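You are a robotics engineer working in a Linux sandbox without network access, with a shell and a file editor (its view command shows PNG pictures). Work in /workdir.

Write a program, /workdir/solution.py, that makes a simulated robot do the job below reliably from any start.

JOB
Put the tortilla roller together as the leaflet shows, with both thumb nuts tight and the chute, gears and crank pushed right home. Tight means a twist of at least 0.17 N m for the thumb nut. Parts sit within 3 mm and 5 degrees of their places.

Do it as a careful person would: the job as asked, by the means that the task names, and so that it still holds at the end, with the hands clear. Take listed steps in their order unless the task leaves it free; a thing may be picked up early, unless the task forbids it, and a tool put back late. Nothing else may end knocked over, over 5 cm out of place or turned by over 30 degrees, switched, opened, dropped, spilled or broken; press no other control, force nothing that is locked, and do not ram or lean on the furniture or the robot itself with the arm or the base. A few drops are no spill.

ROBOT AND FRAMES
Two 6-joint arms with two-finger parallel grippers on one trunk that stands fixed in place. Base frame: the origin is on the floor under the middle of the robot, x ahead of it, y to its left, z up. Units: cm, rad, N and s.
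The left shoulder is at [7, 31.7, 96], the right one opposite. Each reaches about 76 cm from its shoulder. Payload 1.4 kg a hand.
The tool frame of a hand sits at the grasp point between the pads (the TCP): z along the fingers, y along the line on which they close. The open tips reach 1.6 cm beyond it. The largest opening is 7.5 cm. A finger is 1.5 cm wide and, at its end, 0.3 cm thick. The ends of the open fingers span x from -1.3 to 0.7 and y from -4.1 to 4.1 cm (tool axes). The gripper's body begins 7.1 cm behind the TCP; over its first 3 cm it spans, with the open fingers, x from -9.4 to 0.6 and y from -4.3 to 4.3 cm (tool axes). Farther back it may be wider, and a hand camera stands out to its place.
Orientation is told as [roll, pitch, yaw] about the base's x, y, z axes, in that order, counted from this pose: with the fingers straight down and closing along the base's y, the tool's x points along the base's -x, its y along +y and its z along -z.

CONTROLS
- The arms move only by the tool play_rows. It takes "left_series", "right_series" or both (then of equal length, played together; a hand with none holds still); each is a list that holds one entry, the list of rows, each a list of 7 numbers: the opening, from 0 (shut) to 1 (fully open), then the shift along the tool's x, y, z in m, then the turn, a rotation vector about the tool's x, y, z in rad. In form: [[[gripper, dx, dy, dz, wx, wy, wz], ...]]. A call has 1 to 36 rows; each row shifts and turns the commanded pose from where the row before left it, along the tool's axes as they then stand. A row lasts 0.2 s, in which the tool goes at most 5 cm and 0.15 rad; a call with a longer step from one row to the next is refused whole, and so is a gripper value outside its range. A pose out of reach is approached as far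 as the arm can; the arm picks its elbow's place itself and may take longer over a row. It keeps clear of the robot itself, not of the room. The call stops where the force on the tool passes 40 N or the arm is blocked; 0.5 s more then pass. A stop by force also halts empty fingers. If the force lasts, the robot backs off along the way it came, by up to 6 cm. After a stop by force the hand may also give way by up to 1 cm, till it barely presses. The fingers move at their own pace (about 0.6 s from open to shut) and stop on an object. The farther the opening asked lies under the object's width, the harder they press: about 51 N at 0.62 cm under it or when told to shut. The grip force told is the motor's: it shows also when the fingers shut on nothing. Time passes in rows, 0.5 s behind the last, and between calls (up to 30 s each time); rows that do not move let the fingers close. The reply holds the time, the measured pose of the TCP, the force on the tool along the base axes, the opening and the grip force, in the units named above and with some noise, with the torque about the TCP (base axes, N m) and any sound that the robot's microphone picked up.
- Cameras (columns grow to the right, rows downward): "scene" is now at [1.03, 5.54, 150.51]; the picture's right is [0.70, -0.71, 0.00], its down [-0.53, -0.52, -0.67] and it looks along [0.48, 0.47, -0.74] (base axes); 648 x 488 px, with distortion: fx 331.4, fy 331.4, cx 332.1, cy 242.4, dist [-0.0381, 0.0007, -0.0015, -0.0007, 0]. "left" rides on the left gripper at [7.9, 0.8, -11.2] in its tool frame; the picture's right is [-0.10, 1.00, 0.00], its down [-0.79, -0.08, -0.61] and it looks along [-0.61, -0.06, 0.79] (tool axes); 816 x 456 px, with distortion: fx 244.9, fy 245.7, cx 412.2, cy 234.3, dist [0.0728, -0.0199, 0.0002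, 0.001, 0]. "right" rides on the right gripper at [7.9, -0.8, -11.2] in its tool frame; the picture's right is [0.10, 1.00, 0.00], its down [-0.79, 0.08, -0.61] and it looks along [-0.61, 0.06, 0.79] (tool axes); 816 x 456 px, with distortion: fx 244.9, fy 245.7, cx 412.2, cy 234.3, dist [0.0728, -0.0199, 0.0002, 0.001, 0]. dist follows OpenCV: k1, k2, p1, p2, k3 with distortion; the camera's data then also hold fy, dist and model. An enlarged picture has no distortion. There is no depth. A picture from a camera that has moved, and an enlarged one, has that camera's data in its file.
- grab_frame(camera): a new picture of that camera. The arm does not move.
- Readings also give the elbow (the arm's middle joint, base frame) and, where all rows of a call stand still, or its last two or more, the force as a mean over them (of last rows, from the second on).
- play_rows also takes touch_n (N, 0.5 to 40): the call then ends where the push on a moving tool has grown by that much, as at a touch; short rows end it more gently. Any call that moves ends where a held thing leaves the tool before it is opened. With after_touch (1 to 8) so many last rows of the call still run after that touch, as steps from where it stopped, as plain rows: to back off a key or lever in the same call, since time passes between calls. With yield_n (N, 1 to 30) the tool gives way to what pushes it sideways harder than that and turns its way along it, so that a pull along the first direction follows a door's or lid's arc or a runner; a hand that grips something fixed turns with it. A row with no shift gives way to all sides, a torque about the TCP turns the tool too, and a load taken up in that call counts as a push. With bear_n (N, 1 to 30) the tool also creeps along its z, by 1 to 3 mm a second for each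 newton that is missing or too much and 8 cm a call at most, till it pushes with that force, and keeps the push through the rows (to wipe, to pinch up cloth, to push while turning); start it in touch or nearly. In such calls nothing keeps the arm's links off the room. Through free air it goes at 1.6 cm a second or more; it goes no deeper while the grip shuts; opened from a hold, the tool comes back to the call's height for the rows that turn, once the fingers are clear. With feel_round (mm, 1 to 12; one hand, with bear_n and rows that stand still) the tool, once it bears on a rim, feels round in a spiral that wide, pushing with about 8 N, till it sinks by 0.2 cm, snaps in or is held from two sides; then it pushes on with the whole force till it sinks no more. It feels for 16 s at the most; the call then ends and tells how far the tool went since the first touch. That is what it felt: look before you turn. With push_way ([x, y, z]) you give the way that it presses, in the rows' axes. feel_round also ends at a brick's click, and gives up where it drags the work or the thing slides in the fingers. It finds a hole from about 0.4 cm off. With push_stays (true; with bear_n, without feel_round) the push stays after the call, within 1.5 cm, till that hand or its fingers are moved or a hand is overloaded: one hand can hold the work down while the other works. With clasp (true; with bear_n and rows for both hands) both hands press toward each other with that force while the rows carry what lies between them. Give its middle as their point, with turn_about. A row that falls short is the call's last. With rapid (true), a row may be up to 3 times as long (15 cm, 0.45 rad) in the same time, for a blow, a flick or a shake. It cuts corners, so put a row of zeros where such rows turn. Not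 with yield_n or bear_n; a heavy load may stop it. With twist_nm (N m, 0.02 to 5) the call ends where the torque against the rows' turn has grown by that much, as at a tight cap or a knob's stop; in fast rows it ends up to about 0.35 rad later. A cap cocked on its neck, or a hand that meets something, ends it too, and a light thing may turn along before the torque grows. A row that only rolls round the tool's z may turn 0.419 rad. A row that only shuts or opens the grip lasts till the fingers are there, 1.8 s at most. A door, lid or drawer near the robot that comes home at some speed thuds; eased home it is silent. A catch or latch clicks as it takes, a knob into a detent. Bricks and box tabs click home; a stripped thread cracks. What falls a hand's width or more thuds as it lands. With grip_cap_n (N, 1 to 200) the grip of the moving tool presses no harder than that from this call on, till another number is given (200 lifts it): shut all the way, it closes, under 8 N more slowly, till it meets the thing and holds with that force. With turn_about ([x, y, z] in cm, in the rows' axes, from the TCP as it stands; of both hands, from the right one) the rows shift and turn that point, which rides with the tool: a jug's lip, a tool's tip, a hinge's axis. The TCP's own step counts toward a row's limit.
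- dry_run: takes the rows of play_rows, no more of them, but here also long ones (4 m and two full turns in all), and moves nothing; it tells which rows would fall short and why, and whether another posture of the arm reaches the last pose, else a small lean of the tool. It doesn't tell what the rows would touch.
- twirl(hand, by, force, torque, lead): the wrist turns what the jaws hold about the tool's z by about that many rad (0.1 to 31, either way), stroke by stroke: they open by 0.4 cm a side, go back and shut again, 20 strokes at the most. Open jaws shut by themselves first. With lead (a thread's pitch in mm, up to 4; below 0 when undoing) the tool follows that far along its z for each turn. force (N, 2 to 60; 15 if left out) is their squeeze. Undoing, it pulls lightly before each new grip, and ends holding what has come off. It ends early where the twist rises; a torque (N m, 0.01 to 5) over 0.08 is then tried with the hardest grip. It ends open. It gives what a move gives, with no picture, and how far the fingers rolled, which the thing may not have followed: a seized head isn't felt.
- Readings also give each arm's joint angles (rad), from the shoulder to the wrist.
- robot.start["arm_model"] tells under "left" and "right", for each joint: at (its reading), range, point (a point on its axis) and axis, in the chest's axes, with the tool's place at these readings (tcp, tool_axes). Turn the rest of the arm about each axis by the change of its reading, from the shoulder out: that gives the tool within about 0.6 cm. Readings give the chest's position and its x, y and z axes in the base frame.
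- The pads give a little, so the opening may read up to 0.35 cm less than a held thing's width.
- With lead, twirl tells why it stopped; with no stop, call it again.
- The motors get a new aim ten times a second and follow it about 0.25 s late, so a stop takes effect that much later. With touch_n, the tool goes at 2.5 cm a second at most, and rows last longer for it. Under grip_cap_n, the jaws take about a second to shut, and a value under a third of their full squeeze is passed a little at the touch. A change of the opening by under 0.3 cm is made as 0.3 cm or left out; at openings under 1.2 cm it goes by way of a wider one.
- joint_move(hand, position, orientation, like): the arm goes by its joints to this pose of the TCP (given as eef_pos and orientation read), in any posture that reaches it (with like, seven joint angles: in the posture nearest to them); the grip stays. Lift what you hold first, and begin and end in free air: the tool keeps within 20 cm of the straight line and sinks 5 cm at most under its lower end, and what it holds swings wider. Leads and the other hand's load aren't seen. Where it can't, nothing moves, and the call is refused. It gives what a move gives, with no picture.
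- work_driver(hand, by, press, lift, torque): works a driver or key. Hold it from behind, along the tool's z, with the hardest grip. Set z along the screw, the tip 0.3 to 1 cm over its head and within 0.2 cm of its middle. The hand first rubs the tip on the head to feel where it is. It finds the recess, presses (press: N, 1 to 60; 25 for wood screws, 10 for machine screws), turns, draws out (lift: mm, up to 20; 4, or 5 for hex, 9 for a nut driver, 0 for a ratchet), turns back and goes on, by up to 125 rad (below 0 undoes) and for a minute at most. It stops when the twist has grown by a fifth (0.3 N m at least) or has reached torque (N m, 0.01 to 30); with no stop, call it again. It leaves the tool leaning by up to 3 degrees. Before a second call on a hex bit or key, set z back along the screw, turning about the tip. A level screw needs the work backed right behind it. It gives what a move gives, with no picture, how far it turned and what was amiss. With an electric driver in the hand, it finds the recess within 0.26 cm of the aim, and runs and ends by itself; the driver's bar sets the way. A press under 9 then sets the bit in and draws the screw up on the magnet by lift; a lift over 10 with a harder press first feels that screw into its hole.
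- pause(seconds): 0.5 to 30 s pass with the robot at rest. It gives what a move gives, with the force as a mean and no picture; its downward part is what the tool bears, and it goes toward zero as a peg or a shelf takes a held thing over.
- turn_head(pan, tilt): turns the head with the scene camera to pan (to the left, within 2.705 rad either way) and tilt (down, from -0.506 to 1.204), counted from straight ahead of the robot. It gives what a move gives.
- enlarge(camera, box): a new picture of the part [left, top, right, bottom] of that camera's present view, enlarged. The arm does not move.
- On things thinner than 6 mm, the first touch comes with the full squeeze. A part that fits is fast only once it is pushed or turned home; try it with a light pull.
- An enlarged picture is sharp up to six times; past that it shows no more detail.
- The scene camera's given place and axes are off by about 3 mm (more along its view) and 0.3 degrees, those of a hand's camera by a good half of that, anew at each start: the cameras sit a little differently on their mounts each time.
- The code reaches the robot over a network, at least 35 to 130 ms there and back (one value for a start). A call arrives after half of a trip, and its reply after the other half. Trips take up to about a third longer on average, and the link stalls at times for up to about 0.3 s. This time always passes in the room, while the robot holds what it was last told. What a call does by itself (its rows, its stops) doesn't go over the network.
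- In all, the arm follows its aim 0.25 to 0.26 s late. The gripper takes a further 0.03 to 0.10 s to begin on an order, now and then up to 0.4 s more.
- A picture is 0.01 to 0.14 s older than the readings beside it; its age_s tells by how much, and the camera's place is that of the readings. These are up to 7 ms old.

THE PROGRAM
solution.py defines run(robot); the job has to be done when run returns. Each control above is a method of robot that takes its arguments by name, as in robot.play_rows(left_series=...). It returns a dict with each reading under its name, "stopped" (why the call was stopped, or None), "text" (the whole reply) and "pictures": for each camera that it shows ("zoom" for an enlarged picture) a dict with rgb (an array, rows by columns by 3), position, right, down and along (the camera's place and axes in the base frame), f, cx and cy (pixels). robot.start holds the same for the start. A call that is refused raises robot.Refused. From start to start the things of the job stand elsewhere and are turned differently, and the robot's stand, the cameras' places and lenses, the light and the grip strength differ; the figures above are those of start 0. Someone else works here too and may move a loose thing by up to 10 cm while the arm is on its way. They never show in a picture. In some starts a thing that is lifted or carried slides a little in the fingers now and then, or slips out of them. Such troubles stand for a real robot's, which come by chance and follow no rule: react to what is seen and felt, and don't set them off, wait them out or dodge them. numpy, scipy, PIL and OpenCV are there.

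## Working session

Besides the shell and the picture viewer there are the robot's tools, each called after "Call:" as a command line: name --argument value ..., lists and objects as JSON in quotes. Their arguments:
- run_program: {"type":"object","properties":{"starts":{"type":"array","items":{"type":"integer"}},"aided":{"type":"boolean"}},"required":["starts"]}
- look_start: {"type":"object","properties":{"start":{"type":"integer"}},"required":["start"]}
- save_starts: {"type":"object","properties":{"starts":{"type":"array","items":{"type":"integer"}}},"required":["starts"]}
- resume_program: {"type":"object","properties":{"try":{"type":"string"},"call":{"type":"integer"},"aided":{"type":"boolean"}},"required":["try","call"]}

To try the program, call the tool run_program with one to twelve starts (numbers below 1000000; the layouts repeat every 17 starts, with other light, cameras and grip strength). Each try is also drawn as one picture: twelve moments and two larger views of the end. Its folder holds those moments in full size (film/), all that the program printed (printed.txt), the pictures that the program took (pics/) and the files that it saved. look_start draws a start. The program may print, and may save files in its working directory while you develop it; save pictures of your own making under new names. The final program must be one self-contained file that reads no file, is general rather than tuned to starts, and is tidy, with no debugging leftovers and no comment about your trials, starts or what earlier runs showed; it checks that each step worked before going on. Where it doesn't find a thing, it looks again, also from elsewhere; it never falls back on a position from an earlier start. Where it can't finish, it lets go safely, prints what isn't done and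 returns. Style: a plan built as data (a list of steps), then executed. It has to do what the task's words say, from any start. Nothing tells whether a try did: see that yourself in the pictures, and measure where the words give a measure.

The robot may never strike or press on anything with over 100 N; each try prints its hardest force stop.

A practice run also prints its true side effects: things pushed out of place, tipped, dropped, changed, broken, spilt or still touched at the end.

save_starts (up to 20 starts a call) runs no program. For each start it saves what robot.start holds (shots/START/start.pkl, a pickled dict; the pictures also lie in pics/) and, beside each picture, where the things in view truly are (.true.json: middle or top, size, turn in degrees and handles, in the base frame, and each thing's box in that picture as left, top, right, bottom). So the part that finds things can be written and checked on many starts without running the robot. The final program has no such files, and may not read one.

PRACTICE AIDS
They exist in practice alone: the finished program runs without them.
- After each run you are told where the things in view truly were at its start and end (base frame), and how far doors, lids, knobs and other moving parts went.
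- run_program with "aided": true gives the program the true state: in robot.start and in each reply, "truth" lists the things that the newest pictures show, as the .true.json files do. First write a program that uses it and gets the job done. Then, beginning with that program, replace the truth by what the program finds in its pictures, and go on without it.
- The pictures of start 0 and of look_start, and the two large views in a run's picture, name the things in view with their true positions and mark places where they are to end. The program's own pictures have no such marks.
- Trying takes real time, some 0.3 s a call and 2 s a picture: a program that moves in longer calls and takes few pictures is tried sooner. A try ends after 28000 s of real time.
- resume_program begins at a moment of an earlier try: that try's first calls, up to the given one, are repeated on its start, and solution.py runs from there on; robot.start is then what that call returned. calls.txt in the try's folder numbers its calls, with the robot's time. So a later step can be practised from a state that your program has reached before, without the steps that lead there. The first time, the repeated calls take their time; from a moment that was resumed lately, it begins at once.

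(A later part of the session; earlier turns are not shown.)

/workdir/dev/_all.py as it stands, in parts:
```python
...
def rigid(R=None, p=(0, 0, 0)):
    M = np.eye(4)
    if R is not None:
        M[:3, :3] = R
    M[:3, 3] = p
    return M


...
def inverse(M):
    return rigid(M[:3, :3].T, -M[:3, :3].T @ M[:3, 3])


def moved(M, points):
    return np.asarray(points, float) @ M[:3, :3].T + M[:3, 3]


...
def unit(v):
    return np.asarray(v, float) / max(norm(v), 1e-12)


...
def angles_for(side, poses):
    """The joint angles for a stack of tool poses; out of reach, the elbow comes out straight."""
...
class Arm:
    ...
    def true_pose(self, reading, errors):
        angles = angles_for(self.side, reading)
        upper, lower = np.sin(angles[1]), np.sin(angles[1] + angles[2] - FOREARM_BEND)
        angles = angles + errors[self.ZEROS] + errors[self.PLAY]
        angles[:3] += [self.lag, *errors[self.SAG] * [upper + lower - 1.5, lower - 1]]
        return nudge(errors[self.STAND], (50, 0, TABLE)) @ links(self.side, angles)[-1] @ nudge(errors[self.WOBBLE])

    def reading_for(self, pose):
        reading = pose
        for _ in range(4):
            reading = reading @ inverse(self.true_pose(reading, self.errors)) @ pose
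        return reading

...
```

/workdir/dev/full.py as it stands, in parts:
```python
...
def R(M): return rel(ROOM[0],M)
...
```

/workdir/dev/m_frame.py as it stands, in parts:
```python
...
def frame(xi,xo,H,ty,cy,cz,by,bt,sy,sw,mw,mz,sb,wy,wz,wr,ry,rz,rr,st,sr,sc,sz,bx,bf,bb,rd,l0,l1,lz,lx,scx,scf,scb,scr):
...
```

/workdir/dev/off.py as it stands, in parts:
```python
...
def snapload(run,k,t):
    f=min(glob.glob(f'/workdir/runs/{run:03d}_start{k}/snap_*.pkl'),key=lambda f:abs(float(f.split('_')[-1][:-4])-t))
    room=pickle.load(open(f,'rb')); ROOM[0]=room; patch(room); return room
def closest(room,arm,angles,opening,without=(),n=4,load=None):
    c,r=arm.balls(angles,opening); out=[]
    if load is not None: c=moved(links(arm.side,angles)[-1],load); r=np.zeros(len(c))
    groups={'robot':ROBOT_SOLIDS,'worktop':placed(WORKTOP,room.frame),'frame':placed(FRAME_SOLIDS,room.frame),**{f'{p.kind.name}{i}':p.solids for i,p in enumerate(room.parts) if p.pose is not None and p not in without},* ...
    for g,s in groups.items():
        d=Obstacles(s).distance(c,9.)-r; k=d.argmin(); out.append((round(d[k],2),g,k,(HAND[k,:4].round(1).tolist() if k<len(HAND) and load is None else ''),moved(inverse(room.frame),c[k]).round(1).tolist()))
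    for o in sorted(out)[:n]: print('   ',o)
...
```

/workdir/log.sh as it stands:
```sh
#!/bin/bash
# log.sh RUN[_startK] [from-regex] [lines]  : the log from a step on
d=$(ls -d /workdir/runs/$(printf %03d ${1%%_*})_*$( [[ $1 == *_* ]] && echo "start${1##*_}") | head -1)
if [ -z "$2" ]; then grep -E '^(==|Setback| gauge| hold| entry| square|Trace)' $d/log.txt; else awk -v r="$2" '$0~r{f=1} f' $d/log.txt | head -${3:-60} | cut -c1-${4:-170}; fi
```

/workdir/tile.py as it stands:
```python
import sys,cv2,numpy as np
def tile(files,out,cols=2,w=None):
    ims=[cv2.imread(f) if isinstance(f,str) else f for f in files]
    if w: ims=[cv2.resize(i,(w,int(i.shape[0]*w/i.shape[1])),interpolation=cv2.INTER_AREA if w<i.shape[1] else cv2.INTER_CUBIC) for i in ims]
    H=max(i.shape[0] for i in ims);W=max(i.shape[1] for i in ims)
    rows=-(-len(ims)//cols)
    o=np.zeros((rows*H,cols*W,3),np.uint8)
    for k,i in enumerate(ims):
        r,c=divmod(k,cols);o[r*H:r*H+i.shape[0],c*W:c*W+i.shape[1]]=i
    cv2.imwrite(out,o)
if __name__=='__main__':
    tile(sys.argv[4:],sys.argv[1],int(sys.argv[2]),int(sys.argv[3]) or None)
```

```bash
cd /workdir && for k in 40 41 51; do echo "#### $k"; grep -n -B6 -A3 "STOP\|stopped" runs/054_start$k/log.txt | grep -v 'fit#' | cut -c1-230 | head -60; done
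```

```text
#### 40
154-   call89 left {} p=[39.06, 1.65, 79.35] f=[-1.4, 1.8, 2.6] tq=[0.02, 0.03, 0.0] o=0.0 g=37.3  
157-   call91 left {} p=[40.41, 1.41, 79.11] f=[-2.3, 1.2, -0.8] tq=[-0.04, -0.03, 0.01] o=0.0 g=37.0  
158-   call92 left {} p=[40.3, 1.52, 79.08] f=[1.6, -0.4, -0.1] tq=[-0.01, 0.0, 0.0] o=0.0 g=36.6  
159-   call93 left {} p=[41.48, 1.59, 79.2] f=[-1.7, 2.0, 1.7] tq=[0.0, 0.0, 0.01] o=0.0 g=36.9  
160:   call94 left {'touch_n': 15} p=[47.66, 1.48, 79.5] f=[-1.8, 0.1, 5.1] tq=[0.07, 0.12, 0.02] o=0.0 g=37.5 stopped in row 18 (left hand): the force on the tool changed by as muc 
161-   call95 left {} p=[45.79, 2.28, 82.16] f=[2.7, -0.9, -0.5] tq=[-0.01, 0.01, -0.03] o=0.0 g=37.1  
162-   call96 left {} p=[18.29, 37.41, 102.5] f=[0.2, 1.5, 1.8] tq=[0.0, 0.01, -0.04] o=0.0 g=37.3  
--
672-   call391 right {'rapid': True, 'twist_nm': 0.294} p=[53.35, -3.62, 88.33] f=[-2.6, -4.1, -0.3] tq=[-0.16, 0.06, 0.05] o=2.28 g=50.7  
673-   call392 right {'rapid': True} p=[54.82, -5.3, 88.06] f=[-6.6, -0.4, 0.1] tq=[-0.06, -0.03, -0.03] o=3.4 g=0.1  
674-   call393 right {'rapid': True, 'twist_nm': 0.294} p=[53.65, -3.79, 88.4] f=[0.0, -5.1, -2.6] tq=[0.02, 0.05, 0.21] o=2.24 g=50.6  
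675-   call394 right {'rapid': True} p=[54.67, -5.1, 88.12] f=[1.3, 1.5, -1.0] tq=[-0.05, -0.05, -0.05] o=3.43 g=0.0  
676-   call395 right {'rapid': True, 'twist_nm': 0.294} p=[53.04, -3.57, 88.41] f=[-5.0, -4.2, 2.8] tq=[0.07, 0.02, 0.11] o=2.21 g=50.6  
677-   call396 right {'rapid': True} p=[55.01, -5.29, 87.92] f=[-6.8, 0.1, 0.1] tq=[0.02, -0.03, -0.03] o=3.43 g=0.1  
678:   call397 right {'rapid': True, 'twist_nm': 0.294} p=[52.79, -2.37, 87.52] f=[-0.6, -1.8, -0.2] tq=[0.0, -0.02, 0.02] o=0.0 g=36.9 stopped in row 18 (right hand): the held thing left the tool; the comm 
679-   call398 right {'rapid': True} p=[51.58, -5.15, 88.07] f=[-18.1, 1.2, -0.6] tq=[0.01, -0.04, 0.14] o=3.3 g=0.0  
680-   call400 right {} p=[51.58, -5.15, 88.09] f=[-12.5, 3.4, -0.8] tq=[-0.02, -0.06, 0.09] o=3.3 g=0.0  
681-   call402 right {} p=[51.58, -5.15, 88.09] f=[-12.5, 3.1, -0.2] tq=[0.03, -0.06, 0.08] o=3.3 g=0.0  
--
685-   call406 right {} p=[51.58, -5.16, 88.09] f=[-11.5, 2.9, -0.2] tq=[0.01, -0.04, 0.09] o=3.3 g=0.1  
689-   call407 right {} p=[51.9, -5.38, 88.08] f=[-22.9, 4.7, -1.3] tq=[0.0, 0.02, 0.18] o=3.23 g=0.1  
690-   call408 right {} p=[52.17, -5.51, 88.11] f=[-14.1, 5.5, 2.2] tq=[-0.12, 0.15, 0.12] o=3.14 g=0.1  
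691:   call409 right {'rapid': True, 'twist_nm': 0.294} p=[52.2, -4.64, 87.81] f=[-5.2, -0.2, 0.4] tq=[0.02, 0.04, -0.04] o=0.0 g=0.1 stopped in row 7 (right hand): the force on the tool passed its limit  
692-   call410 right {'rapid': True} p=[51.71, -5.41, 87.95] f=[-13.8, 1.3, 1.0] tq=[-0.01, 0.01, 0.09] o=3.27 g=0.0  
693-   call412 right {} p=[51.72, -5.42, 87.94] f=[-16.1, 0.0, 0.6] tq=[0.03, 0.02, 0.11] o=3.27 g=0.0  
694-   call414 right {} p=[51.72, -5.42, 87.94] f=[-15.3, 0.5, -0.5] tq=[0.06, -0.05, 0.09] o=3.27 g=0.1  
--
697-   call416 right {} p=[51.72, -5.42, 87.94] f=[-15.3, 0.7, 0.7] tq=[0.0, -0.07, 0.08] o=3.27 g=0.1  
698-   call418 right {} p=[51.72, -5.42, 87.94] f=[-15.1, 0.8, 1.4] tq=[0.02, -0.05, 0.06] o=3.27 g=0.0  
702-   call419 right {} p=[52.07, -5.66, 87.92] f=[-25.6, 1.6, 0.9] tq=[-0.07, -0.18, 0.12] o=3.17 g=0.0  
703:   call420 right {} p=[50.88, -5.7, 88.1] f=[-3.6, 0.1, 1.1] tq=[0.0, -0.07, -0.15] o=3.37 g=0.1 stopped in row 5 (right hand): the arm was blocked (hand on something  
704:   call421 right {'rapid': True, 'twist_nm': 0.294} p=[52.4, -3.89, 88.06] f=[-2.1, -0.4, -1.5] tq=[0.05, -0.02, 0.01] o=0.0 g=0.1 stopped in row 10 (right hand): the force on the tool passed its limit 
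705-   call422 right {'rapid': True} p=[51.6, -5.21, 88.06] f=[-16.5, 4.6, -2.7] tq=[0.01, 0.05, 0.14] o=3.3 g=0.0  
706-   call424 right {} p=[51.62, -5.21, 88.08] f=[-14.0, 4.1, -2.2] tq=[-0.03, 0.06, 0.11] o=3.3 g=0.0  
707-   call426 right {} p=[51.62, -5.21, 88.08] f=[-12.7, 4.2, -1.3] tq=[-0.03, 0.0, 0.1] o=3.3 g=0.0  
--
711-   call430 right {} p=[51.62, -5.22, 88.08] f=[-11.6, 4.0, -1.5] tq=[-0.07, -0.04, 0.11] o=3.3 g=0.0  
715-   call431 right {} p=[51.96, -5.45, 88.06] f=[-23.4, 7.1, -0.6] tq=[-0.04, -0.08, 0.08] o=3.2 g=0.0  
716-   call432 right {} p=[52.17, -5.53, 88.03] f=[-28.0, 4.8, 0.3] tq=[0.02, -0.01, 0.15] o=3.14 g=0.1  
717:   call433 right {'rapid': True, 'twist_nm': 0.294} p=[52.55, -4.7, 87.99] f=[0.9, 0.4, 1.1] tq=[0.04, 0.09, 0.03] o=0.0 g=0.0 stopped in row 7 (right hand): the force on the tool passed its limit  
718-   call434 right {'rapid': True} p=[51.7, -5.45, 87.98] f=[-17.4, 0.6, 1.5] tq=[0.02, -0.02, 0.09] o=3.27 g=0.2  
719-   call436 right {} p=[51.71, -5.45, 87.99] f=[-15.4, 1.9, 2.2] tq=[0.01, 0.0, 0.06] o=3.27 g=0.0  
720-   call438 right {} p=[51.71, -5.45, 87.99] f=[-14.3, 1.2, 1.9] tq=[0.02, -0.06, 0.1] o=3.27 g=0.2  
--
723-   call440 right {} p=[51.71, -5.45, 87.99] f=[-14.4, 0.8, 2.5] tq=[0.02, -0.06, 0.08] o=3.27 g=0.1  
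724-   call442 right {} p=[51.71, -5.45, 87.99] f=[-14.4, 0.9, 3.0] tq=[0.02, -0.07, 0.05] o=3.27 g=0.1  
728-   call443 right {} p=[52.03, -5.62, 87.99] f=[-24.6, 1.9, 2.1] tq=[-0.01, -0.04, 0.12] o=3.2 g=0.0  
729:   call444 right {} p=[51.2, -5.62, 88.11] f=[-4.9, 0.0, 0.3] tq=[0.06, 0.08, 0.0] o=3.4 g=0.0 stopped in row 5 (right hand): the arm was blocked (hand on something  
730-   call445 right {'rapid': True, 'twist_nm': 0.294} p=[54.32, -2.66, 87.8] f=[-4.8, -2.8, -0.9] tq=[0.05, 0.01, 0.05] o=0.0 g=39.3  
731-   call446 right {'rapid': True} p=[55.04, -6.6, 88.47] f=[-6.3, -0.9, 0.4] tq=[-0.1, 0.01, 0.0] o=3.4 g=0.0  
--
734-   call449 right {} p=[55.02, -6.55, 88.5] f=[-1.4, -0.5, -0.3] tq=[-0.01, 0.01, 0.02] o=3.4 g=0.1  
735-   call451 right {} p=[55.02, -6.56, 88.5] f=[-1.4, -0.9, 0.6] tq=[0.0, -0.01, 0.01] o=3.4 g=0.1  
739-   call452 right {} p=[54.63, -5.12, 88.09] f=[3.0, 0.1, 0.1] tq=[-0.02, 0.04, -0.01] o=3.4 g=0.0  
740:   call453 right {'rapid': True, 'twist_nm': 0.294} p=[54.61, -5.22, 88.1] f=[-4.1, 1.5, -3.6] tq=[0.04, 0.11, -0.09] o=2.24 g=50.8 stopped in row 5 (right hand): the torque grew by the amount asked; th 
741-   call454 right {'rapid': True} p=[54.89, -5.51, 88.16] f=[-7.6, -0.3, -0.2] tq=[0.01, -0.04, -0.03] o=3.37 g=0.1  
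742-   call455 right {} p=[54.77, -5.51, 88.18] f=[1.8, -0.1, 0.8] tq=[0.01, 0.0, -0.07] o=2.24 g=51.4  
743-  grip 2.24
--
1011-  at [11.21 -2.11  9.63] [152.3   0.6  -0.2] True
#### 41
161-  grip 0.0
162-   call105 left {} p=[38.91, 1.49, 79.02] f=[-1.2, 1.6, 1.6] tq=[0.01, -0.01, -0.02] o=0.0 g=44.8  
165-   call107 left {} p=[40.51, 1.59, 79.06] f=[-1.9, 1.7, 0.9] tq=[0.01, -0.01, -0.02] o=0.0 g=44.4  
166-   call108 left {} p=[41.61, 1.62, 79.22] f=[-0.8, 0.9, 1.0] tq=[-0.03, -0.03, 0.05] o=0.0 g=44.6  
167:   call109 left {'touch_n': 15} p=[47.71, 1.53, 79.39] f=[-2.0, -0.4, 4.9] tq=[0.08, 0.1, 0.01] o=0.0 g=44.8 stopped in row 18 (left hand): the force on the tool changed by as muc 
168-   call110 left {} p=[45.88, 2.43, 82.14] f=[2.2, -2.1, -2.5] tq=[-0.04, -0.05, 0.01] o=0.0 g=44.5  
169-   call111 left {} p=[16.16, 38.02, 104.69] f=[-0.3, 0.7, -1.6] tq=[0.03, -0.03, -0.04] o=0.0 g=45.1  
--
195-   ends 0.02
196-   ends 0.19
197- hold plain roller left cost=22.6 w=1.2 p=[-30.5  23.4   2.1] z=[-0.15  0.88 -0.45] y=[-0.16  0.42  0.89]
198-   call116 left {} p=[75.54, 32.35, 79.26] f=[-5.6, 0.3, 2.5] tq=[-0.01, -0.05, -0.02] o=2.37 g=0.0  
200:   call118 left {'touch_n': 20} p=[78.64, 32.68, 79.23] f=[-11.4, 0.0, 2.0] tq=[0.0, 0.03, -0.02] o=2.37 g=0.0 stopped in row 15 (left hand): the force on the tool passed its limit  
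201:   call119 left {} p=[79.28, 32.88, 82.4] f=[-16.4, 1.7, -1.5] tq=[-0.01, 0.1, -0.02] o=2.37 g=0.0 stopped in row 1 (left hand): the force on the tool passed its limit a 
202-   call120 left {} p=[75.52, 32.55, 82.15] f=[7.5, -1.5, -1.7] tq=[0.04, -0.06, -0.01] o=2.37 g=0.0  
203-Setback at "lay the plain roller in the rear slots": the hand met something on its way to the plain roller.
204-== lay the plain roller in the rear slots AFTER SETBACK (call 120, t=276, real 418)
--
430-  at [ 7.67 -0.02 12.52] [-0.2  0.3  0.2] True
431-   call248 right {} p=[54.33, -5.18, 88.06] f=[2.2, 1.0, -0.2] tq=[-0.03, 0.03, -0.01] o=1.72 g=58.7  
435-  at [ 7.8   0.04 11.95] [-0.1 -0.2  0.2] True
436:   call250 right {'touch_n': 9} p=[54.31, -5.21, 86.62] f=[-3.1, -2.2, -0.3] tq=[0.01, -0.01, 0.02] o=1.72 g=58.2 stopped in row 7 (right hand): the force on the tool changed by as muc 
437-  led [ 7.86  0.03 10.5 ] [-0.  -0.3 -0.3] f=[-3.1 -2.2 -0.3]
441-  at [ 7.86  0.04 10.56] [ 0.  -0.2 -0.2] True
442:   call252 right {'touch_n': 9} p=[54.28, -5.17, 86.62] f=[-3.0, -2.0, -1.3] tq=[0.01, 0.02, -0.04] o=1.72 g=57.5 stopped in row 4 (right hand): the force on the tool changed by as muc 
443-  led [ 7.89  0.03 10.55] [-0.2 -0.3 -1.3] f=[-3.  -2.  -1.3]
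--
974-  at [11.12 -2.24  9.85] [154.3   0.2  -0.3] True
975-   call521 right {} p=[52.27, -9.62, 83.23] f=[-2.2, -0.6, 0.7] tq=[0.03, -0.07, 0.02] o=2.01 g=57.6  
979-  at [10.38 -2.15  9.52] [154.2   0.5   0.1] True
980:   call523 right {'touch_n': 9} p=[52.32, -8.05, 83.11] f=[-2.7, -1.0, 0.6] tq=[0.05, 0.02, -0.06] o=2.01 g=57.9 stopped in row 7 (right hand): the force on the tool changed by as muc 
981-  led [ 8.9  -2.08  9.46] [158.   -0.8  -0.4] f=[-2.7 -1.   0.6]
#### 51
56- hold chute left cost=12.0 w=0.3 p=[15.6 -6.   3.8] z=[-0.11  0.13 -0.98] y=[-0.73 -0.68 -0.01]
57-   call48 left {} p=[50.51, 25.67, 79.73] f=[-0.9, -0.2, 1.0] tq=[0.0, 0.04, 0.0] o=1.55 g=0.1  
59:   call50 left {'touch_n': 20} p=[50.46, 25.68, 78.8] f=[3.4, -2.7, 3.8] tq=[0.53, 0.11, 0.07] o=1.55 g=0.1 stopped in row 6 (left hand): the force on the tool changed by as much 
60-   call51 left {} p=[50.47, 25.74, 78.44] f=[-0.9, -6.7, 22.0] tq=[1.99, 0.63, 0.16] o=1.52 g=0.0  
61-   call52 left {} p=[50.27, 24.78, 80.2] f=[0.3, 0.1, -0.9] tq=[0.05, -0.02, -0.01] o=1.55 g=0.2  
62-Setback at "set the chute on the base": the hand met something on its way to the chute.
--
167-  grip 0.0
168-   call111 left {} p=[33.43, 29.57, 77.53] f=[0.8, 1.0, 1.0] tq=[-0.04, 0.02, -0.06] o=0.0 g=39.7  
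171-   call113 left {} p=[34.11, 30.48, 77.29] f=[1.9, -1.8, -2.4] tq=[0.0, 0.01, 0.03] o=0.0 g=39.3  
172-   call114 left {} p=[34.9, 31.26, 77.3] f=[-1.2, 0.2, 1.0] tq=[0.01, 0.02, 0.02] o=0.0 g=39.3  
173:   call115 left {'touch_n': 15} p=[38.82, 35.42, 77.42] f=[0.2, -0.8, -0.1] tq=[0.04, 0.02, -0.03] o=0.0 g=39.4 stopped in row 16 (left hand): the force on the tool changed by as muc 
174-   call116 left {} p=[37.09, 33.61, 79.71] f=[1.6, -0.3, -1.0] tq=[-0.01, -0.01, -0.03] o=0.0 g=38.9  
175-   call117 left {} p=[17.52, 37.21, 104.47] f=[1.0, -0.3, -2.2] tq=[0.03, -0.02, 0.01] o=0.0 g=39.3  
--
412- hold nut left cost=2.4 w=2.3 p=[-13.7  -2.8   1.9] z=[ 0.52  0.24 -0.82] y=[-0.42  0.91 -0.  ]
413-   call216 left {} p=[30.68, 48.95, 77.49] f=[-0.6, -0.6, 0.7] tq=[-0.06, 0.04, 0.01] o=3.5 g=0.1  
417:   call218 left {'touch_n': 20} p=[31.71, 47.96, 76.36] f=[-3.1, 2.2, 0.6] tq=[-0.36, -0.53, -0.1] o=3.5 g=0.1 stopped in row 6 (left hand): the force on the tool changed by as much 
418-   call219 left {} p=[31.85, 47.92, 76.16] f=[-13.6, 4.0, 14.0] tq=[-1.19, -1.85, -0.39] o=3.5 g=0.0  
419-   call220 left {} p=[29.56, 49.9, 78.76] f=[1.0, 0.9, -1.3] tq=[-0.03, -0.02, 0.02] o=3.5 g=0.1  
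420-Setback at "start a thumb nut on the left stud": the hand met something on its way to the nut.
--
503-   call271 left {'rapid': True, 'twist_nm': 0.294} p=[37.86, 46.56, 88.72] f=[3.8, 1.0, 0.7] tq=[-0.13, 0.05, 0.06] o=2.25 g=51.1  
504-   call272 left {'rapid': True} p=[38.31, 46.42, 88.43] f=[2.4, 2.5, 0.4] tq=[-0.05, 0.07, -0.01] o=3.35 g=0.0  
505-   call273 left {'rapid': True, 'twist_nm': 0.294} p=[37.83, 46.6, 88.55] f=[5.2, 3.3, -3.7] tq=[-0.11, 0.2, 0.02] o=2.27 g=51.4  
506-   call274 left {'rapid': True} p=[38.32, 46.5, 88.56] f=[1.5, 1.7, 0.0] tq=[-0.01, -0.02, -0.03] o=3.38 g=0.1  
507-   call275 left {'rapid': True, 'twist_nm': 0.294} p=[37.83, 46.55, 88.54] f=[0.2, 0.2, 1.7] tq=[-0.02, -0.07, 0.06] o=2.27 g=51.3  
508-   call276 left {'rapid': True} p=[38.39, 46.44, 88.35] f=[-3.9, -1.5, -0.4] tq=[0.04, -0.04, -0.05] o=3.38 g=0.1  
509:   call277 left {'rapid': True, 'twist_nm': 0.294} p=[39.49, 46.92, 88.39] f=[-1.0, 0.0, -0.3] tq=[0.08, -0.02, 0.01] o=0.0 g=39.0 stopped in row 17 (left hand): the held thing left the tool; the comma 
510-   call278 left {'rapid': True} p=[38.28, 46.36, 88.35] f=[3.9, 1.8, 0.2] tq=[0.0, -0.01, -0.01] o=3.4 g=0.0  
516:   call281 left {'rapid': True, 'twist_nm': 0.294} p=[38.08, 46.53, 88.35] f=[1.3, 0.4, 0.5] tq=[0.04, 0.01, -0.05] o=2.25 g=51.0 stopped in row 7 (left hand): the torque grew by the amount asked; the 
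517-   call282 left {'rapid': True} p=[38.24, 46.36, 88.39] f=[2.5, 1.2, 0.1] tq=[-0.03, 0.0, -0.05] o=3.45 g=0.0  
518-   call283 left {} p=[38.23, 46.38, 88.38] f=[-0.4, 0.8, 1.3] tq=[-0.14, 0.02, -0.01] o=2.27 g=51.1  
519-  grip 2.27
--
622-   call333 left {'rapid': True, 'twist_nm': 0.294} p=[48.97, 35.59, 88.76] f=[1.7, -1.3, 1.4] tq=[-0.04, -0.23, 0.04] o=2.25 g=50.7  
623-   call334 left {'rapid': True} p=[49.39, 35.23, 88.37] f=[5.9, 2.3, 0.3] tq=[-0.03, 0.02, -0.05] o=3.45 g=0.0  
624-   call335 left {'rapid': True, 'twist_nm': 0.294} p=[48.94, 35.61, 88.57] f=[7.6, -0.6, -1.9] tq=[0.13, 0.38, 0.03] o=2.25 g=50.6  
625-   call336 left {'rapid': True} p=[49.46, 35.21, 88.5] f=[4.6, 0.5, -0.1] tq=[-0.04, 0.02, -0.01] o=3.45 g=0.1  
626:   call337 left {'rapid': True, 'twist_nm': 0.294} p=[48.84, 35.38, 88.52] f=[-1.3, 0.7, -3.4] tq=[0.01, 0.23, 0.0] o=2.25 g=51.0 stopped in row 26 (left hand): the torque grew by the amount asked; th 
627-   call338 left {'rapid': True} p=[49.27, 35.25, 88.32] f=[3.8, 0.8, 0.5] tq=[0.05, -0.06, -0.03] o=3.35 g=0.1  
628-   call339 left {} p=[49.26, 35.18, 88.35] f=[2.5, 1.7, -0.4] tq=[-0.06, 0.14, -0.05] o=2.27 g=51.0  
629-  grip 2.27
--
641-   call351 left {'rapid': True} p=[49.39, 35.18, 88.49] f=[-4.0, -0.3, -0.5] tq=[0.02, -0.01, -0.01] o=3.38 g=0.0  
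647:   call354 left {'rapid': True, 'twist_nm': 0.294} p=[49.86, 33.75, 88.33] f=[-0.3, -1.0, 0.4] tq=[-0.05, -0.04, 0.0] o=0.0 g=39.3 stopped in row 25 (left hand): the held thing left the tool; the comma 
648-   call355 left {'rapid': True} p=[49.08, 35.46, 88.33] f=[-3.5, -1.3, -0.5] tq=[0.03, 0.0, 0.01] o=3.4 g=0.0  
654-   call358 left {} p=[49.35, 35.2, 88.36] f=[-3.8, 0.4, -0.7] tq=[0.05, -0.02, 0.01] o=3.4 g=0.0  
655:   call359 left {'rapid': True, 'twist_nm': 0.294} p=[49.22, 35.27, 88.38] f=[4.3, 0.4, 2.2] tq=[0.01, 0.06, -0.22] o=2.27 g=51.2 stopped in row 5 (left hand): the torque grew by the amount asked; the 
656-   call360 left {'rapid': True} p=[49.34, 35.29, 88.25] f=[-2.5, -0.8, -0.1] tq=[0.01, -0.01, -0.01] o=3.38 g=0.1  
657-   call361 left {} p=[49.24, 35.24, 88.25] f=[1.0, 0.4, 1.5] tq=[0.01, 0.0, 0.0] o=2.25 g=50.7  
658-  grip 2.25
```

```bash
cd /workdir/dev && cat > x34.py <<'E'
from off import *
import re
def at(run,k,t,hold_p,z,y,p_read,opening,F,tq):
    room=snapload(run,k,t); arm=room.arms[0]
    z=unit(np.array(z)); y=np.array(y); y=unit(y-z*(y@z)); T=room.frame@rigid(np.array([np.cross(y,z),y,z]).T,hold_p)
    Rd=arm.reading_for(T); print('planned reading',Rd[:3,3].round(2),'gap at the planned end'); closest(room,arm,angles_for(1,T),opening,n=3)
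    Rd[:3,3]=p_read; T=arm.true_pose(Rd,arm.errors); print('at contact',R(T)); closest(room,arm,angles_for(1,T),opening,n=3)
    F=np.array(F)@T[:3,:3]; tq=np.array(tq)@T[:3,:3]*100; r=np.cross(F,tq)/(F@F); print('F tool',F.round(1),'line through',r.round(1))
    for s in (-7,-8,-9,-10,-11): q=r+F*(s-r[2])/F[2]; print('   ',q.round(1),moved(inverse(room.frame)@T,q).round(1))
    return room,T
room,T=at(54,51,96,[15.6,-6,3.8],[-.11,.13,-.98],[-.73,-.68,-.01],[50.46,25.68,78.7],1.5,[-.9,-6.7,22],[1.99,.63,.16])
print('stud tip in tool',moved(inverse(T)@room.frame,(7.8,0,13.4)).round(1))
room,T=at(54,51,380,[-13.7,-2.8,1.9],[.52,.24,-.82],[-.42,.91,0],[31.71,47.96,76.36],3.5,[-13.6,4,14],[-1.19,-1.85,-.39])
print('stud tip in tool',moved(inverse(T)@room.frame,(-7.8,0,13.4)).round(1))
for y in (-4,-2,0,2,4): print('bar edge',moved(inverse(T)@room.frame,(-8.7,y,12.2)).round(1))
for y in (-6,-4,4,6): print('wall edge',moved(inverse(T)@room.frame,(-8.5,y,11.2)).round(1))
E
grep '^==' ../runs/054_start51/log.txt | head -18; python x34.py
```

```text
== find the frame (call 0, t=0, real 1)
== find the parts (call 6, t=9, real 16)
== learn where the hands truly are (call 20, t=56, real 168)
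== find what the head could not see (call 39, t=95, real 206)
== clear the way for the chute (call 44, t=109, real 223)
== set the chute on the base (call 44, t=109, real 224)
== set the chute on the base AFTER SETBACK (call 52, t=124, real 242)
== push the chute home (call 109, t=209, real 346)
== lay the plain roller in the rear slots (call 118, t=227, real 362)
== lay the forming roller in the front slots (call 143, t=259, real 399)
== put a bearing bar on the left wall (call 167, t=288, real 434)
== put a bearing bar on the right wall (call 189, t=318, real 468)
== start a thumb nut on the left stud (call 212, t=349, real 504)
== start a thumb nut on the left stud AFTER SETBACK (call 220, t=362, real 523)
== tighten the left thumb nut (call 252, t=403, real 581)
== start a thumb nut on the right stud (call 292, t=523, real 699)
== tighten the right thumb nut (call 315, t=557, real 739)
== put a gear on the plain roller (call 367, t=688, real 867)
planned reading [50.6  25.51 77.83] gap at the planned end
    (np.float64(-1.62), 'right', np.int64(113), '', [-2.4, -19.9, 39.7])
    (np.float64(0.22), 'chute2', np.int64(0), [-0.5, -0.2, 1.4, 0.1], [15.8, -4.9, 2.5])
    (np.float64(0.44), 'frame', np.int64(104), [-8.7, 3.7, -7.9, 1.4], [7.9, -3.3, 13.0])
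at contact [15.38 -5.98  4.67] [-160.6   69.8   13.5]
    (np.float64(-1.59), 'right', np.int64(117), '', [1.5, -16.3, 37.4])
    (np.float64(0.5), 'chute2', np.int64(2), [0.5, -0.2, 1.4, 0.1], [16.2, -5.5, 3.2])
    (np.float64(0.67), 'frame', np.int64(77), [-6.4, 1.7, -6.7, 1.2], [10.1, -4.0, 12.3])
F tool [  2.9   0.5 -22.8] line through [-8.5  3.1 -1. ]
    [-7.7  3.2 -7. ] [ 8.6 -3.5 12.9]
    [-7.6  3.2 -8. ] [ 8.8 -3.8 13.8]
    [-7.5  3.3 -9. ] [ 9.  -4.  14.8]
    [ -7.4   3.3 -10. ] [ 9.1 -4.2 15.8]
    [ -7.2   3.3 -11. ] [ 9.3 -4.5 16.7]
stud tip in tool [-10.9   1.4  -7. ]
planned reading [31.85 48.59 75.77] gap at the planned end
    (np.float64(0.51), 'bar7', np.int64(102), [-8.7, -3.7, -7.9, 1.4], [-9.8, -5.1, 13.4])
    (np.float64(0.53), 'nut11', np.int64(2), [0.5, -0.2, 1.4, 0.1], [-12.5, -4.3, 0.5])
    (np.float64(0.63), 'worktop', np.int64(2), [0.5, -0.2, 1.4, 0.1], [-12.5, -4.3, 0.5])
at contact [-13.36  -3.34   2.49] [-31.2 142.2   9.8]
    (np.float64(0.08), 'nut11', np.int64(3), [0.5, 0.2, 1.4, 0.1], [-13.8, -1.4, 1.1])
    (np.float64(0.96), 'frame', np.int64(76), [-6.4, -1.7, -6.7, 1.2], [-10.7, -5.9, 11.6])
    (np.float64(1.09), 'bar7', np.int64(102), [-8.7, -3.7, -7.9, 1.4], [-9.4, -5.6, 13.9])
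F tool [  3.6  -1.  -19.6] line through [-10.6  -3.1  -1.8]
    [-9.7 -3.3 -7. ] [-8.4 -4.7 13.8]
    [-9.5 -3.4 -8. ] [-9.1 -5.1 14.5]
    [-9.3 -3.4 -9. ] [-9.7 -5.4 15.2]
    [ -9.1  -3.5 -10. ] [-10.3  -5.8  15.9]
    [ -8.9  -3.5 -11. ] [-11.   -6.1  16.6]
stud tip in tool [-11.5   0.7  -5.3]
bar edge [-8.8 -2.5 -5.7]
bar edge [-9.5 -0.7 -5.2]
bar edge [-10.2   1.1  -4.7]
bar edge [-10.9   2.9  -4.3]
bar edge [-11.6   4.7  -3.8]
wall edge [-7.7 -4.4 -5.3]
wall edge [-8.4 -2.6 -4.8]
wall edge [-11.1   4.6  -2.9]
wall edge [-11.8   6.4  -2.4]
```

```bash
cd /workdir && grep -v 'NOTE' runs/054_start35/log.txt | grep -B22 'Setback.*not held well\|Setback.*has slipped' | cut -c1-200; ./log.sh 54_41 "hold plain" 40 200 | grep -v 'fit#\|ends'
```

```text
   fit#160 forming m=0.74 w=0.70 n=417 d=[-0.27 -0.16 -0.59] [ 0.   0.1 -0. ] 0.0s
   fit#161 forming m=0.48 w=0.41 n=425 d=[ 0.03 -0.18  0.07] [-0.1 -0.  -0. ] 0.0s
   ends 0.00
   ends 0.48
 gauge front 0.25
== put a bearing bar on the left wall (call 170, t=301, real 473)
 hold bar left cost=1.8 w=1.8 p=[-12.6 -18.4   2.7] z=[ 0.17  0.3  -0.94] y=[-0.88  0.48  0.  ]
   call171 left {} p=[35.39, 21.14, 80.22] f=[1.9, -1.1, 0.4] tq=[0.0, 0.0, -0.03] o=4.68 g=0.0  
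   fit#162 frame m=0.80 w=0.69 n=75 d=[-0.08  0.05  0.09] [ 0.1 -0.   0.1] 0.1s
   fit#163 frame m=0.80 w=0.69 n=75 d=[-0.08  0.05  0.09] [ 0.1 -0.   0.1] 0.0s
   fit#164 bar m=0.89 w=0.87 n=317 d=[ 0.14 -0.06 -0.02] [ 0.  -0.2 -0. ] 0.1s
 hold bar left cost=1.9 w=1.8 p=[-12.5 -18.3   2.7] z=[ 0.17  0.31 -0.94] y=[-0.87  0.48  0.  ]
   call174 left {} p=[35.75, 20.86, 78.45] f=[0.4, -0.2, 1.9] tq=[-0.02, 0.03, 0.01] o=2.98 g=0.0  
   fit#165 bar m=0.88 w=0.82 n=353 d=[-0.14  0.03 -0.09] [ 0.   0.1 -0.1] 0.1s
   call176 left {'touch_n': 20} p=[36.4, 20.57, 76.38] f=[-1.6, 0.6, 1.1] tq=[-0.01, 0.01, -0.02] o=2.98 g=0.0  
   call177 left {} p=[36.48, 20.49, 76.39] f=[0.8, -0.1, 0.0] tq=[-0.01, 0.01, 0.0] o=1.7 g=57.3  
  grip 1.7
   call178 left {} p=[36.46, 20.56, 77.87] f=[-0.1, -0.3, -0.7] tq=[-0.02, -0.03, 0.0] o=0.0 g=44.8 stopped in row 5 (left hand): the held thing left the tool; the comman 
   call179 left {'touch_n': 15} p=[36.43, 20.51, 77.45] f=[0.6, 0.8, 3.2] tq=[0.02, 0.03, 0.01] o=0.0 g=44.3 stopped in row 4 (left hand): the force on the tool changed by as much 
  let go [-12.28 -17.93   0.95] [  0.3   0.  -29.3]
   call180 left {} p=[36.48, 20.49, 77.45] f=[-0.3, 0.1, 1.0] tq=[0.02, 0.01, 0.02] o=2.5 g=0.1  
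   call181 left {} p=[35.46, 21.18, 80.2] f=[-0.1, 0.8, -1.2] tq=[-0.04, -0.05, -0.02] o=2.5 g=0.0  
Setback at "put a bearing bar on the left wall": the bar is not held well.
--
   fit#465 crank m=0.76 w=0.69 n=563 d=[ 0.    0.18 -0.05] [-0.   0.   0.3] 0.1s
   call543 right {'touch_n': 20} p=[35.18, -24.59, 75.67] f=[-1.2, -1.0, 2.3] tq=[0.05, 0.03, 0.06] o=3.4 g=0.6  
   call544 right {} p=[34.92, -24.58, 75.65] f=[-1.3, -0.9, 4.1] tq=[-0.01, -0.04, 0.02] o=2.04 g=58.0  
  grip 2.04
   call545 right {} p=[34.99, -24.59, 77.07] f=[-0.7, 0.4, -0.6] tq=[0.01, -0.01, 0.0] o=2.04 g=58.1  
   fit#466 crank m=0.74 w=0.65 n=521 d=[-0.01 -0.06  0.09] [-0.2 -0.5  0.3] 0.2s
 entry final=True cost=1.9 p=[11.4 -2.7  9.8] z=[-0.5   0.77 -0.4 ] y=[-0.   -0.47 -0.88]
   call547 right {} p=[51.88, -7.09, 83.86] f=[-1.1, -0.4, 1.0] tq=[0.01, 0.04, 0.02] o=2.04 g=57.6  
   call549 right {} p=[51.87, -7.08, 83.86] f=[-1.1, -0.9, 0.5] tq=[0.01, 0.02, 0.01] o=2.04 g=57.6  
  grip 2.04
   call551 right {} p=[51.88, -7.08, 83.86] f=[-0.7, -0.4, 0.7] tq=[0.01, 0.03, 0.02] o=2.04 g=57.7  
  grip 2.04
   fit#467 frame m=0.75 w=0.73 n=424 d=[-0.02  0.1   0.02] [0.  0.1 0.3] 0.2s
   fit#468 frame m=0.74 w=0.72 n=430 d=[-0.02  0.1   0.02] [0.  0.1 0.3] 0.0s
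   fit#469 crank m=0.14 w=0.12 n=538 d=[ 0.41 -0.19 -0.22] [ 2.3 -0.1  0.7] 0.1s
   call553 right {} p=[51.88, -7.08, 83.86] f=[-1.7, -0.8, 0.9] tq=[-0.02, 0.06, 0.01] o=2.04 g=57.4  
  grip 2.04
   call555 right {} p=[51.88, -7.08, 83.86] f=[0.2, -1.0, 1.2] tq=[-0.02, 0.05, 0.0] o=2.04 g=57.9  
  grip 2.04
   fit#470 crank m=0.15 w=0.14 n=538 d=[ 0.41 -0.03 -0.22] [ 4.8 -0.5  0.8] 0.1s
   fit#471 crank m=0.17 w=0.16 n=542 d=[ 0.4  -0.04 -0.23] [ 6.1 -1.8 -0. ] 0.2s
   fit#472 crank m=0.17 w=0.16 n=541 d=[ 0.42  0.03 -0.25] [ 6.8 -3.5 -0.1] 0.4s
Setback at "put the crank on the forming roller": the crank has slipped.
 hold plain roller left cost=22.2 w=1.3 p=[-30.1  23.6   2.3] z=[-0.08  0.91 -0.41] y=[-0.15  0.39  0.91]
   call113 left {} p=[74.93, 29.28, 84.51] f=[-3.6, -0.1, 0.4] tq=[0.01, -0.04, 0.0] o=4.27 g=0.1  
   call114 left {} p=[73.86, 32.43, 80.25] f=[0.5, -0.2, 1.5] tq=[-0.01, 0.07, -0.02] o=4.27 g=0.2  
 hold plain roller left cost=22.6 w=1.2 p=[-30.5  23.4   2.1] z=[-0.15  0.88 -0.45] y=[-0.16  0.42  0.89]
   call116 left {} p=[75.54, 32.35, 79.26] f=[-5.6, 0.3, 2.5] tq=[-0.01, -0.05, -0.02] o=2.37 g=0.0  
   call118 left {'touch_n': 20} p=[78.64, 32.68, 79.23] f=[-11.4, 0.0, 2.0] tq=[0.0, 0.03, -0.02] o=2.37 g=0.0 stopped in row 15 (left hand): the force on the tool passed its limit  
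   call119 left {} p=[79.28, 32.88, 82.4] f=[-16.4, 1.7, -1.5] tq=[-0.01, 0.1, -0.02] o=2.37 g=0.0 stopped in row 1 (left hand): the force on the tool passed its limit a 
   call120 left {} p=[75.52, 32.55, 82.15] f=[7.5, -1.5, -1.7] tq=[0.04, -0.06, -0.01] o=2.37 g=0.0  
Setback at "lay the plain roller in the rear slots": the hand met something on its way to the plain roller.
== lay the plain roller in the rear slots AFTER SETBACK (call 120, t=276, real 418)
   call121 left {} p=[16.33, 38.34, 104.99] f=[0.8, -0.8, 0.7] tq=[0.02, -0.01, -0.01] o=2.37 g=0.1  
 hold plain roller left cost=22.2 w=2.1 p=[-44.3  17.9   2.5] z=[-0.75  0.45 -0.48] y=[ 0.2  -0.54 -0.82]
   call128 left {} p=[68.48, 46.15, 80.66] f=[-2.6, -1.0, 1.7] tq=[-0.02, 0.02, 0.0] o=5.07 g=0.2  
 hold plain roller left cost=46.2 w=2.3 p=[-44.7  17.6   2.3] z=[-0.78  0.52 -0.35] y=[ 0.06 -0.49 -0.87]
   call130 left {} p=[69.71, 46.92, 79.21] f=[0.6, -1.0, 0.4] tq=[0.0, 0.01, -0.01] o=3.57 g=0.1  
   call132 left {'touch_n': 20} p=[71.38, 46.95, 78.36] f=[-3.0, 0.8, 1.4] tq=[-0.01, -0.01, 0.0] o=3.57 g=0.1  
   call133 left {} p=[71.47, 47.27, 78.33] f=[-4.1, -1.4, 2.0] tq=[0.02, 0.07, -0.02] o=3.56 g=0.1  
   call134 left {} p=[71.94, 47.39, 79.28] f=[-2.0, -1.5, 2.7] tq=[-0.32, -0.18, 0.2] o=1.15 g=57.7  
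  grip 1.15
   call135 left {} p=[71.69, 41.24, 79.07] f=[-6.2, 1.6, 6.9] tq=[-0.66, -0.26, -0.15] o=1.14 g=58.1  
  let go [-32.47  21.84   2.9 ] [   8.2  -26.6 -150. ]
   call136 left {} p=[71.24, 41.03, 77.98] f=[1.8, 0.3, 2.0] tq=[-0.02, -0.02, -0.01] o=3.02 g=0.0  
   call137 left {} p=[69.29, 38.56, 78.29] f=[2.3, 1.3, -1.4] tq=[-0.02, -0.07, -0.02] o=3.04 g=0.1  
   call138 left {} p=[16.35, 38.25, 104.93] f=[0.7, -0.3, 0.9] tq=[0.03, 0.06, 0.04] o=3.04 g=0.1  
 hold plain roller left cost=20.9 w=1.2 p=[-38.1  18.    2.3] z=[-0.41  0.77 -0.48] y=[ 0.23 -0.43 -0.87]
   call145 left {} p=[68.75, 38.37, 79.96] f=[-3.7, -0.6, 2.1] tq=[0.0, 0.03, 0.0] o=4.24 g=0.0  
 hold plain roller left cost=22.8 w=1.2 p=[-38.6  18.    2.2] z=[-0.37  0.7  -0.61] y=[ 0.28 -0.54 -0.79]
```

```bash
cd /workdir && cat fits.sh; ls runs/054_start35/fits | tail -50 | head -30; ./fits.sh 54_35 2 700 466 469; ./log.sh 54_35 "crank has slipped" 40 200 | grep -v 'fit#'
```

```text
#!/bin/bash
# fits.sh RUN[_K] cols width idx...
d=$(ls -d /workdir/runs/$(printf %03d $((10#${1%%_*})))_*$( [[ $1 == *_* ]] && echo "start${1##*_}") | head -1); c=$2; w=$3; shift 3; f=""
for i in "$@"; do if [[ $i =~ ^[0-9]+$ ]]; then f="$f $d/fits/$(printf %03d $i).jpg"; else f="$f $d/$i"; fi; done
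python /workdir/tile.py /workdir/pics/v.png $c $w $f
561.jpg
562.jpg
563.jpg
564.jpg
565.jpg
566.jpg
567.jpg
568.jpg
569.jpg
570.jpg
571.jpg
572.jpg
573.jpg
574.jpg
575.jpg
576.jpg
577.jpg
578.jpg
579.jpg
580.jpg
581.jpg
582.jpg
583.jpg
584.jpg
585.jpg
586.jpg
587.jpg
588.jpg
589.jpg
590.jpg
Setback at "put the crank on the forming roller": the crank has slipped.
== put the crank on the forming roller AFTER SETBACK (call 555, t=974, real 1260)
 entry final=False cost=0.7 p=[  0.9 -18.2   1.8] z=[-0.26  0.43 -0.86] y=[-0.87 -0.5   0.01]
   call556 right {} p=[36.46, 7.35, 79.34] f=[-1.1, -1.8, 5.1] tq=[-0.27, -0.02, -0.05] o=2.02 g=57.5  
   call558 right {'touch_n': 12} p=[37.01, 8.31, 76.68] f=[-4.9, -2.8, 9.4] tq=[-0.34, -0.45, -0.13] o=2.04 g=57.9  
  let go [ -1.39 -15.03   1.94] [ 82.4 -44.2 -48.8]
   call559 right {} p=[36.34, 7.9, 76.05] f=[-1.4, -0.6, 1.9] tq=[-0.01, -0.07, -0.01] o=2.83 g=0.1  
   call560 right {} p=[34.87, 6.76, 78.3] f=[0.2, -0.1, -1.5] tq=[0.03, 0.01, -0.01] o=2.83 g=0.1  
   call561 right {} p=[18.53, -38.72, 102.18] f=[0.0, 1.1, -3.0] tq=[-0.05, -0.05, -0.04] o=2.83 g=0.0  
   call568 right {} p=[47.85, -6.19, 90.89] f=[-3.7, -1.9, -1.1] tq=[0.03, 0.0, 0.01] o=7.5 g=0.0  
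 square -27.3
 hold crank right cost=4.7 w=2.1 p=[ -0.2 -17.6   1.7] z=[-0.31  0.56 -0.77] y=[-0.87 -0.48 -0.  ]
   call571 right {} p=[34.69, 7.15, 79.2] f=[-0.6, -0.3, 0.9] tq=[-0.04, 0.05, 0.03] o=5.21 g=0.0  
 hold crank right cost=5.0 w=2.1 p=[ -0.2 -17.7   1.7] z=[-0.3   0.57 -0.76] y=[-0.88 -0.48 -0.01]
   call574 right {} p=[35.82, 7.99, 77.43] f=[-2.2, -0.7, 1.3] tq=[0.0, -0.05, 0.04] o=3.4 g=0.0  
   call576 right {'touch_n': 20} p=[36.98, 8.28, 76.01] f=[-1.8, -1.3, 0.9] tq=[-0.02, 0.02, -0.01] o=3.4 g=0.1  
   call577 right {} p=[36.84, 8.66, 76.06] f=[0.0, 1.0, 1.1] tq=[-0.02, 0.02, -0.03] o=3.4 g=0.0  
   call578 right {} p=[36.81, 8.67, 76.03] f=[0.2, 1.1, 0.1] tq=[-0.06, 0.04, 0.01] o=2.04 g=58.5  
  grip 2.04
   call579 right {} p=[36.68, 8.55, 77.24] f=[0.4, 0.6, -2.3] tq=[0.0, 0.01, 0.04] o=2.04 g=58.0  
 entry final=True cost=1.9 p=[11.5 -2.7  9.8] z=[-0.65  0.67 -0.35] y=[ 0.   -0.46 -0.89]
   call581 right {} p=[51.68, -7.06, 84.1] f=[-1.3, -2.1, 0.8] tq=[0.02, -0.04, 0.02] o=2.04 g=58.2  
   call583 right {} p=[51.68, -7.06, 84.11] f=[-0.9, -1.2, -0.4] tq=[0.01, 0.03, 0.0] o=2.04 g=58.0  
  grip 2.04
```

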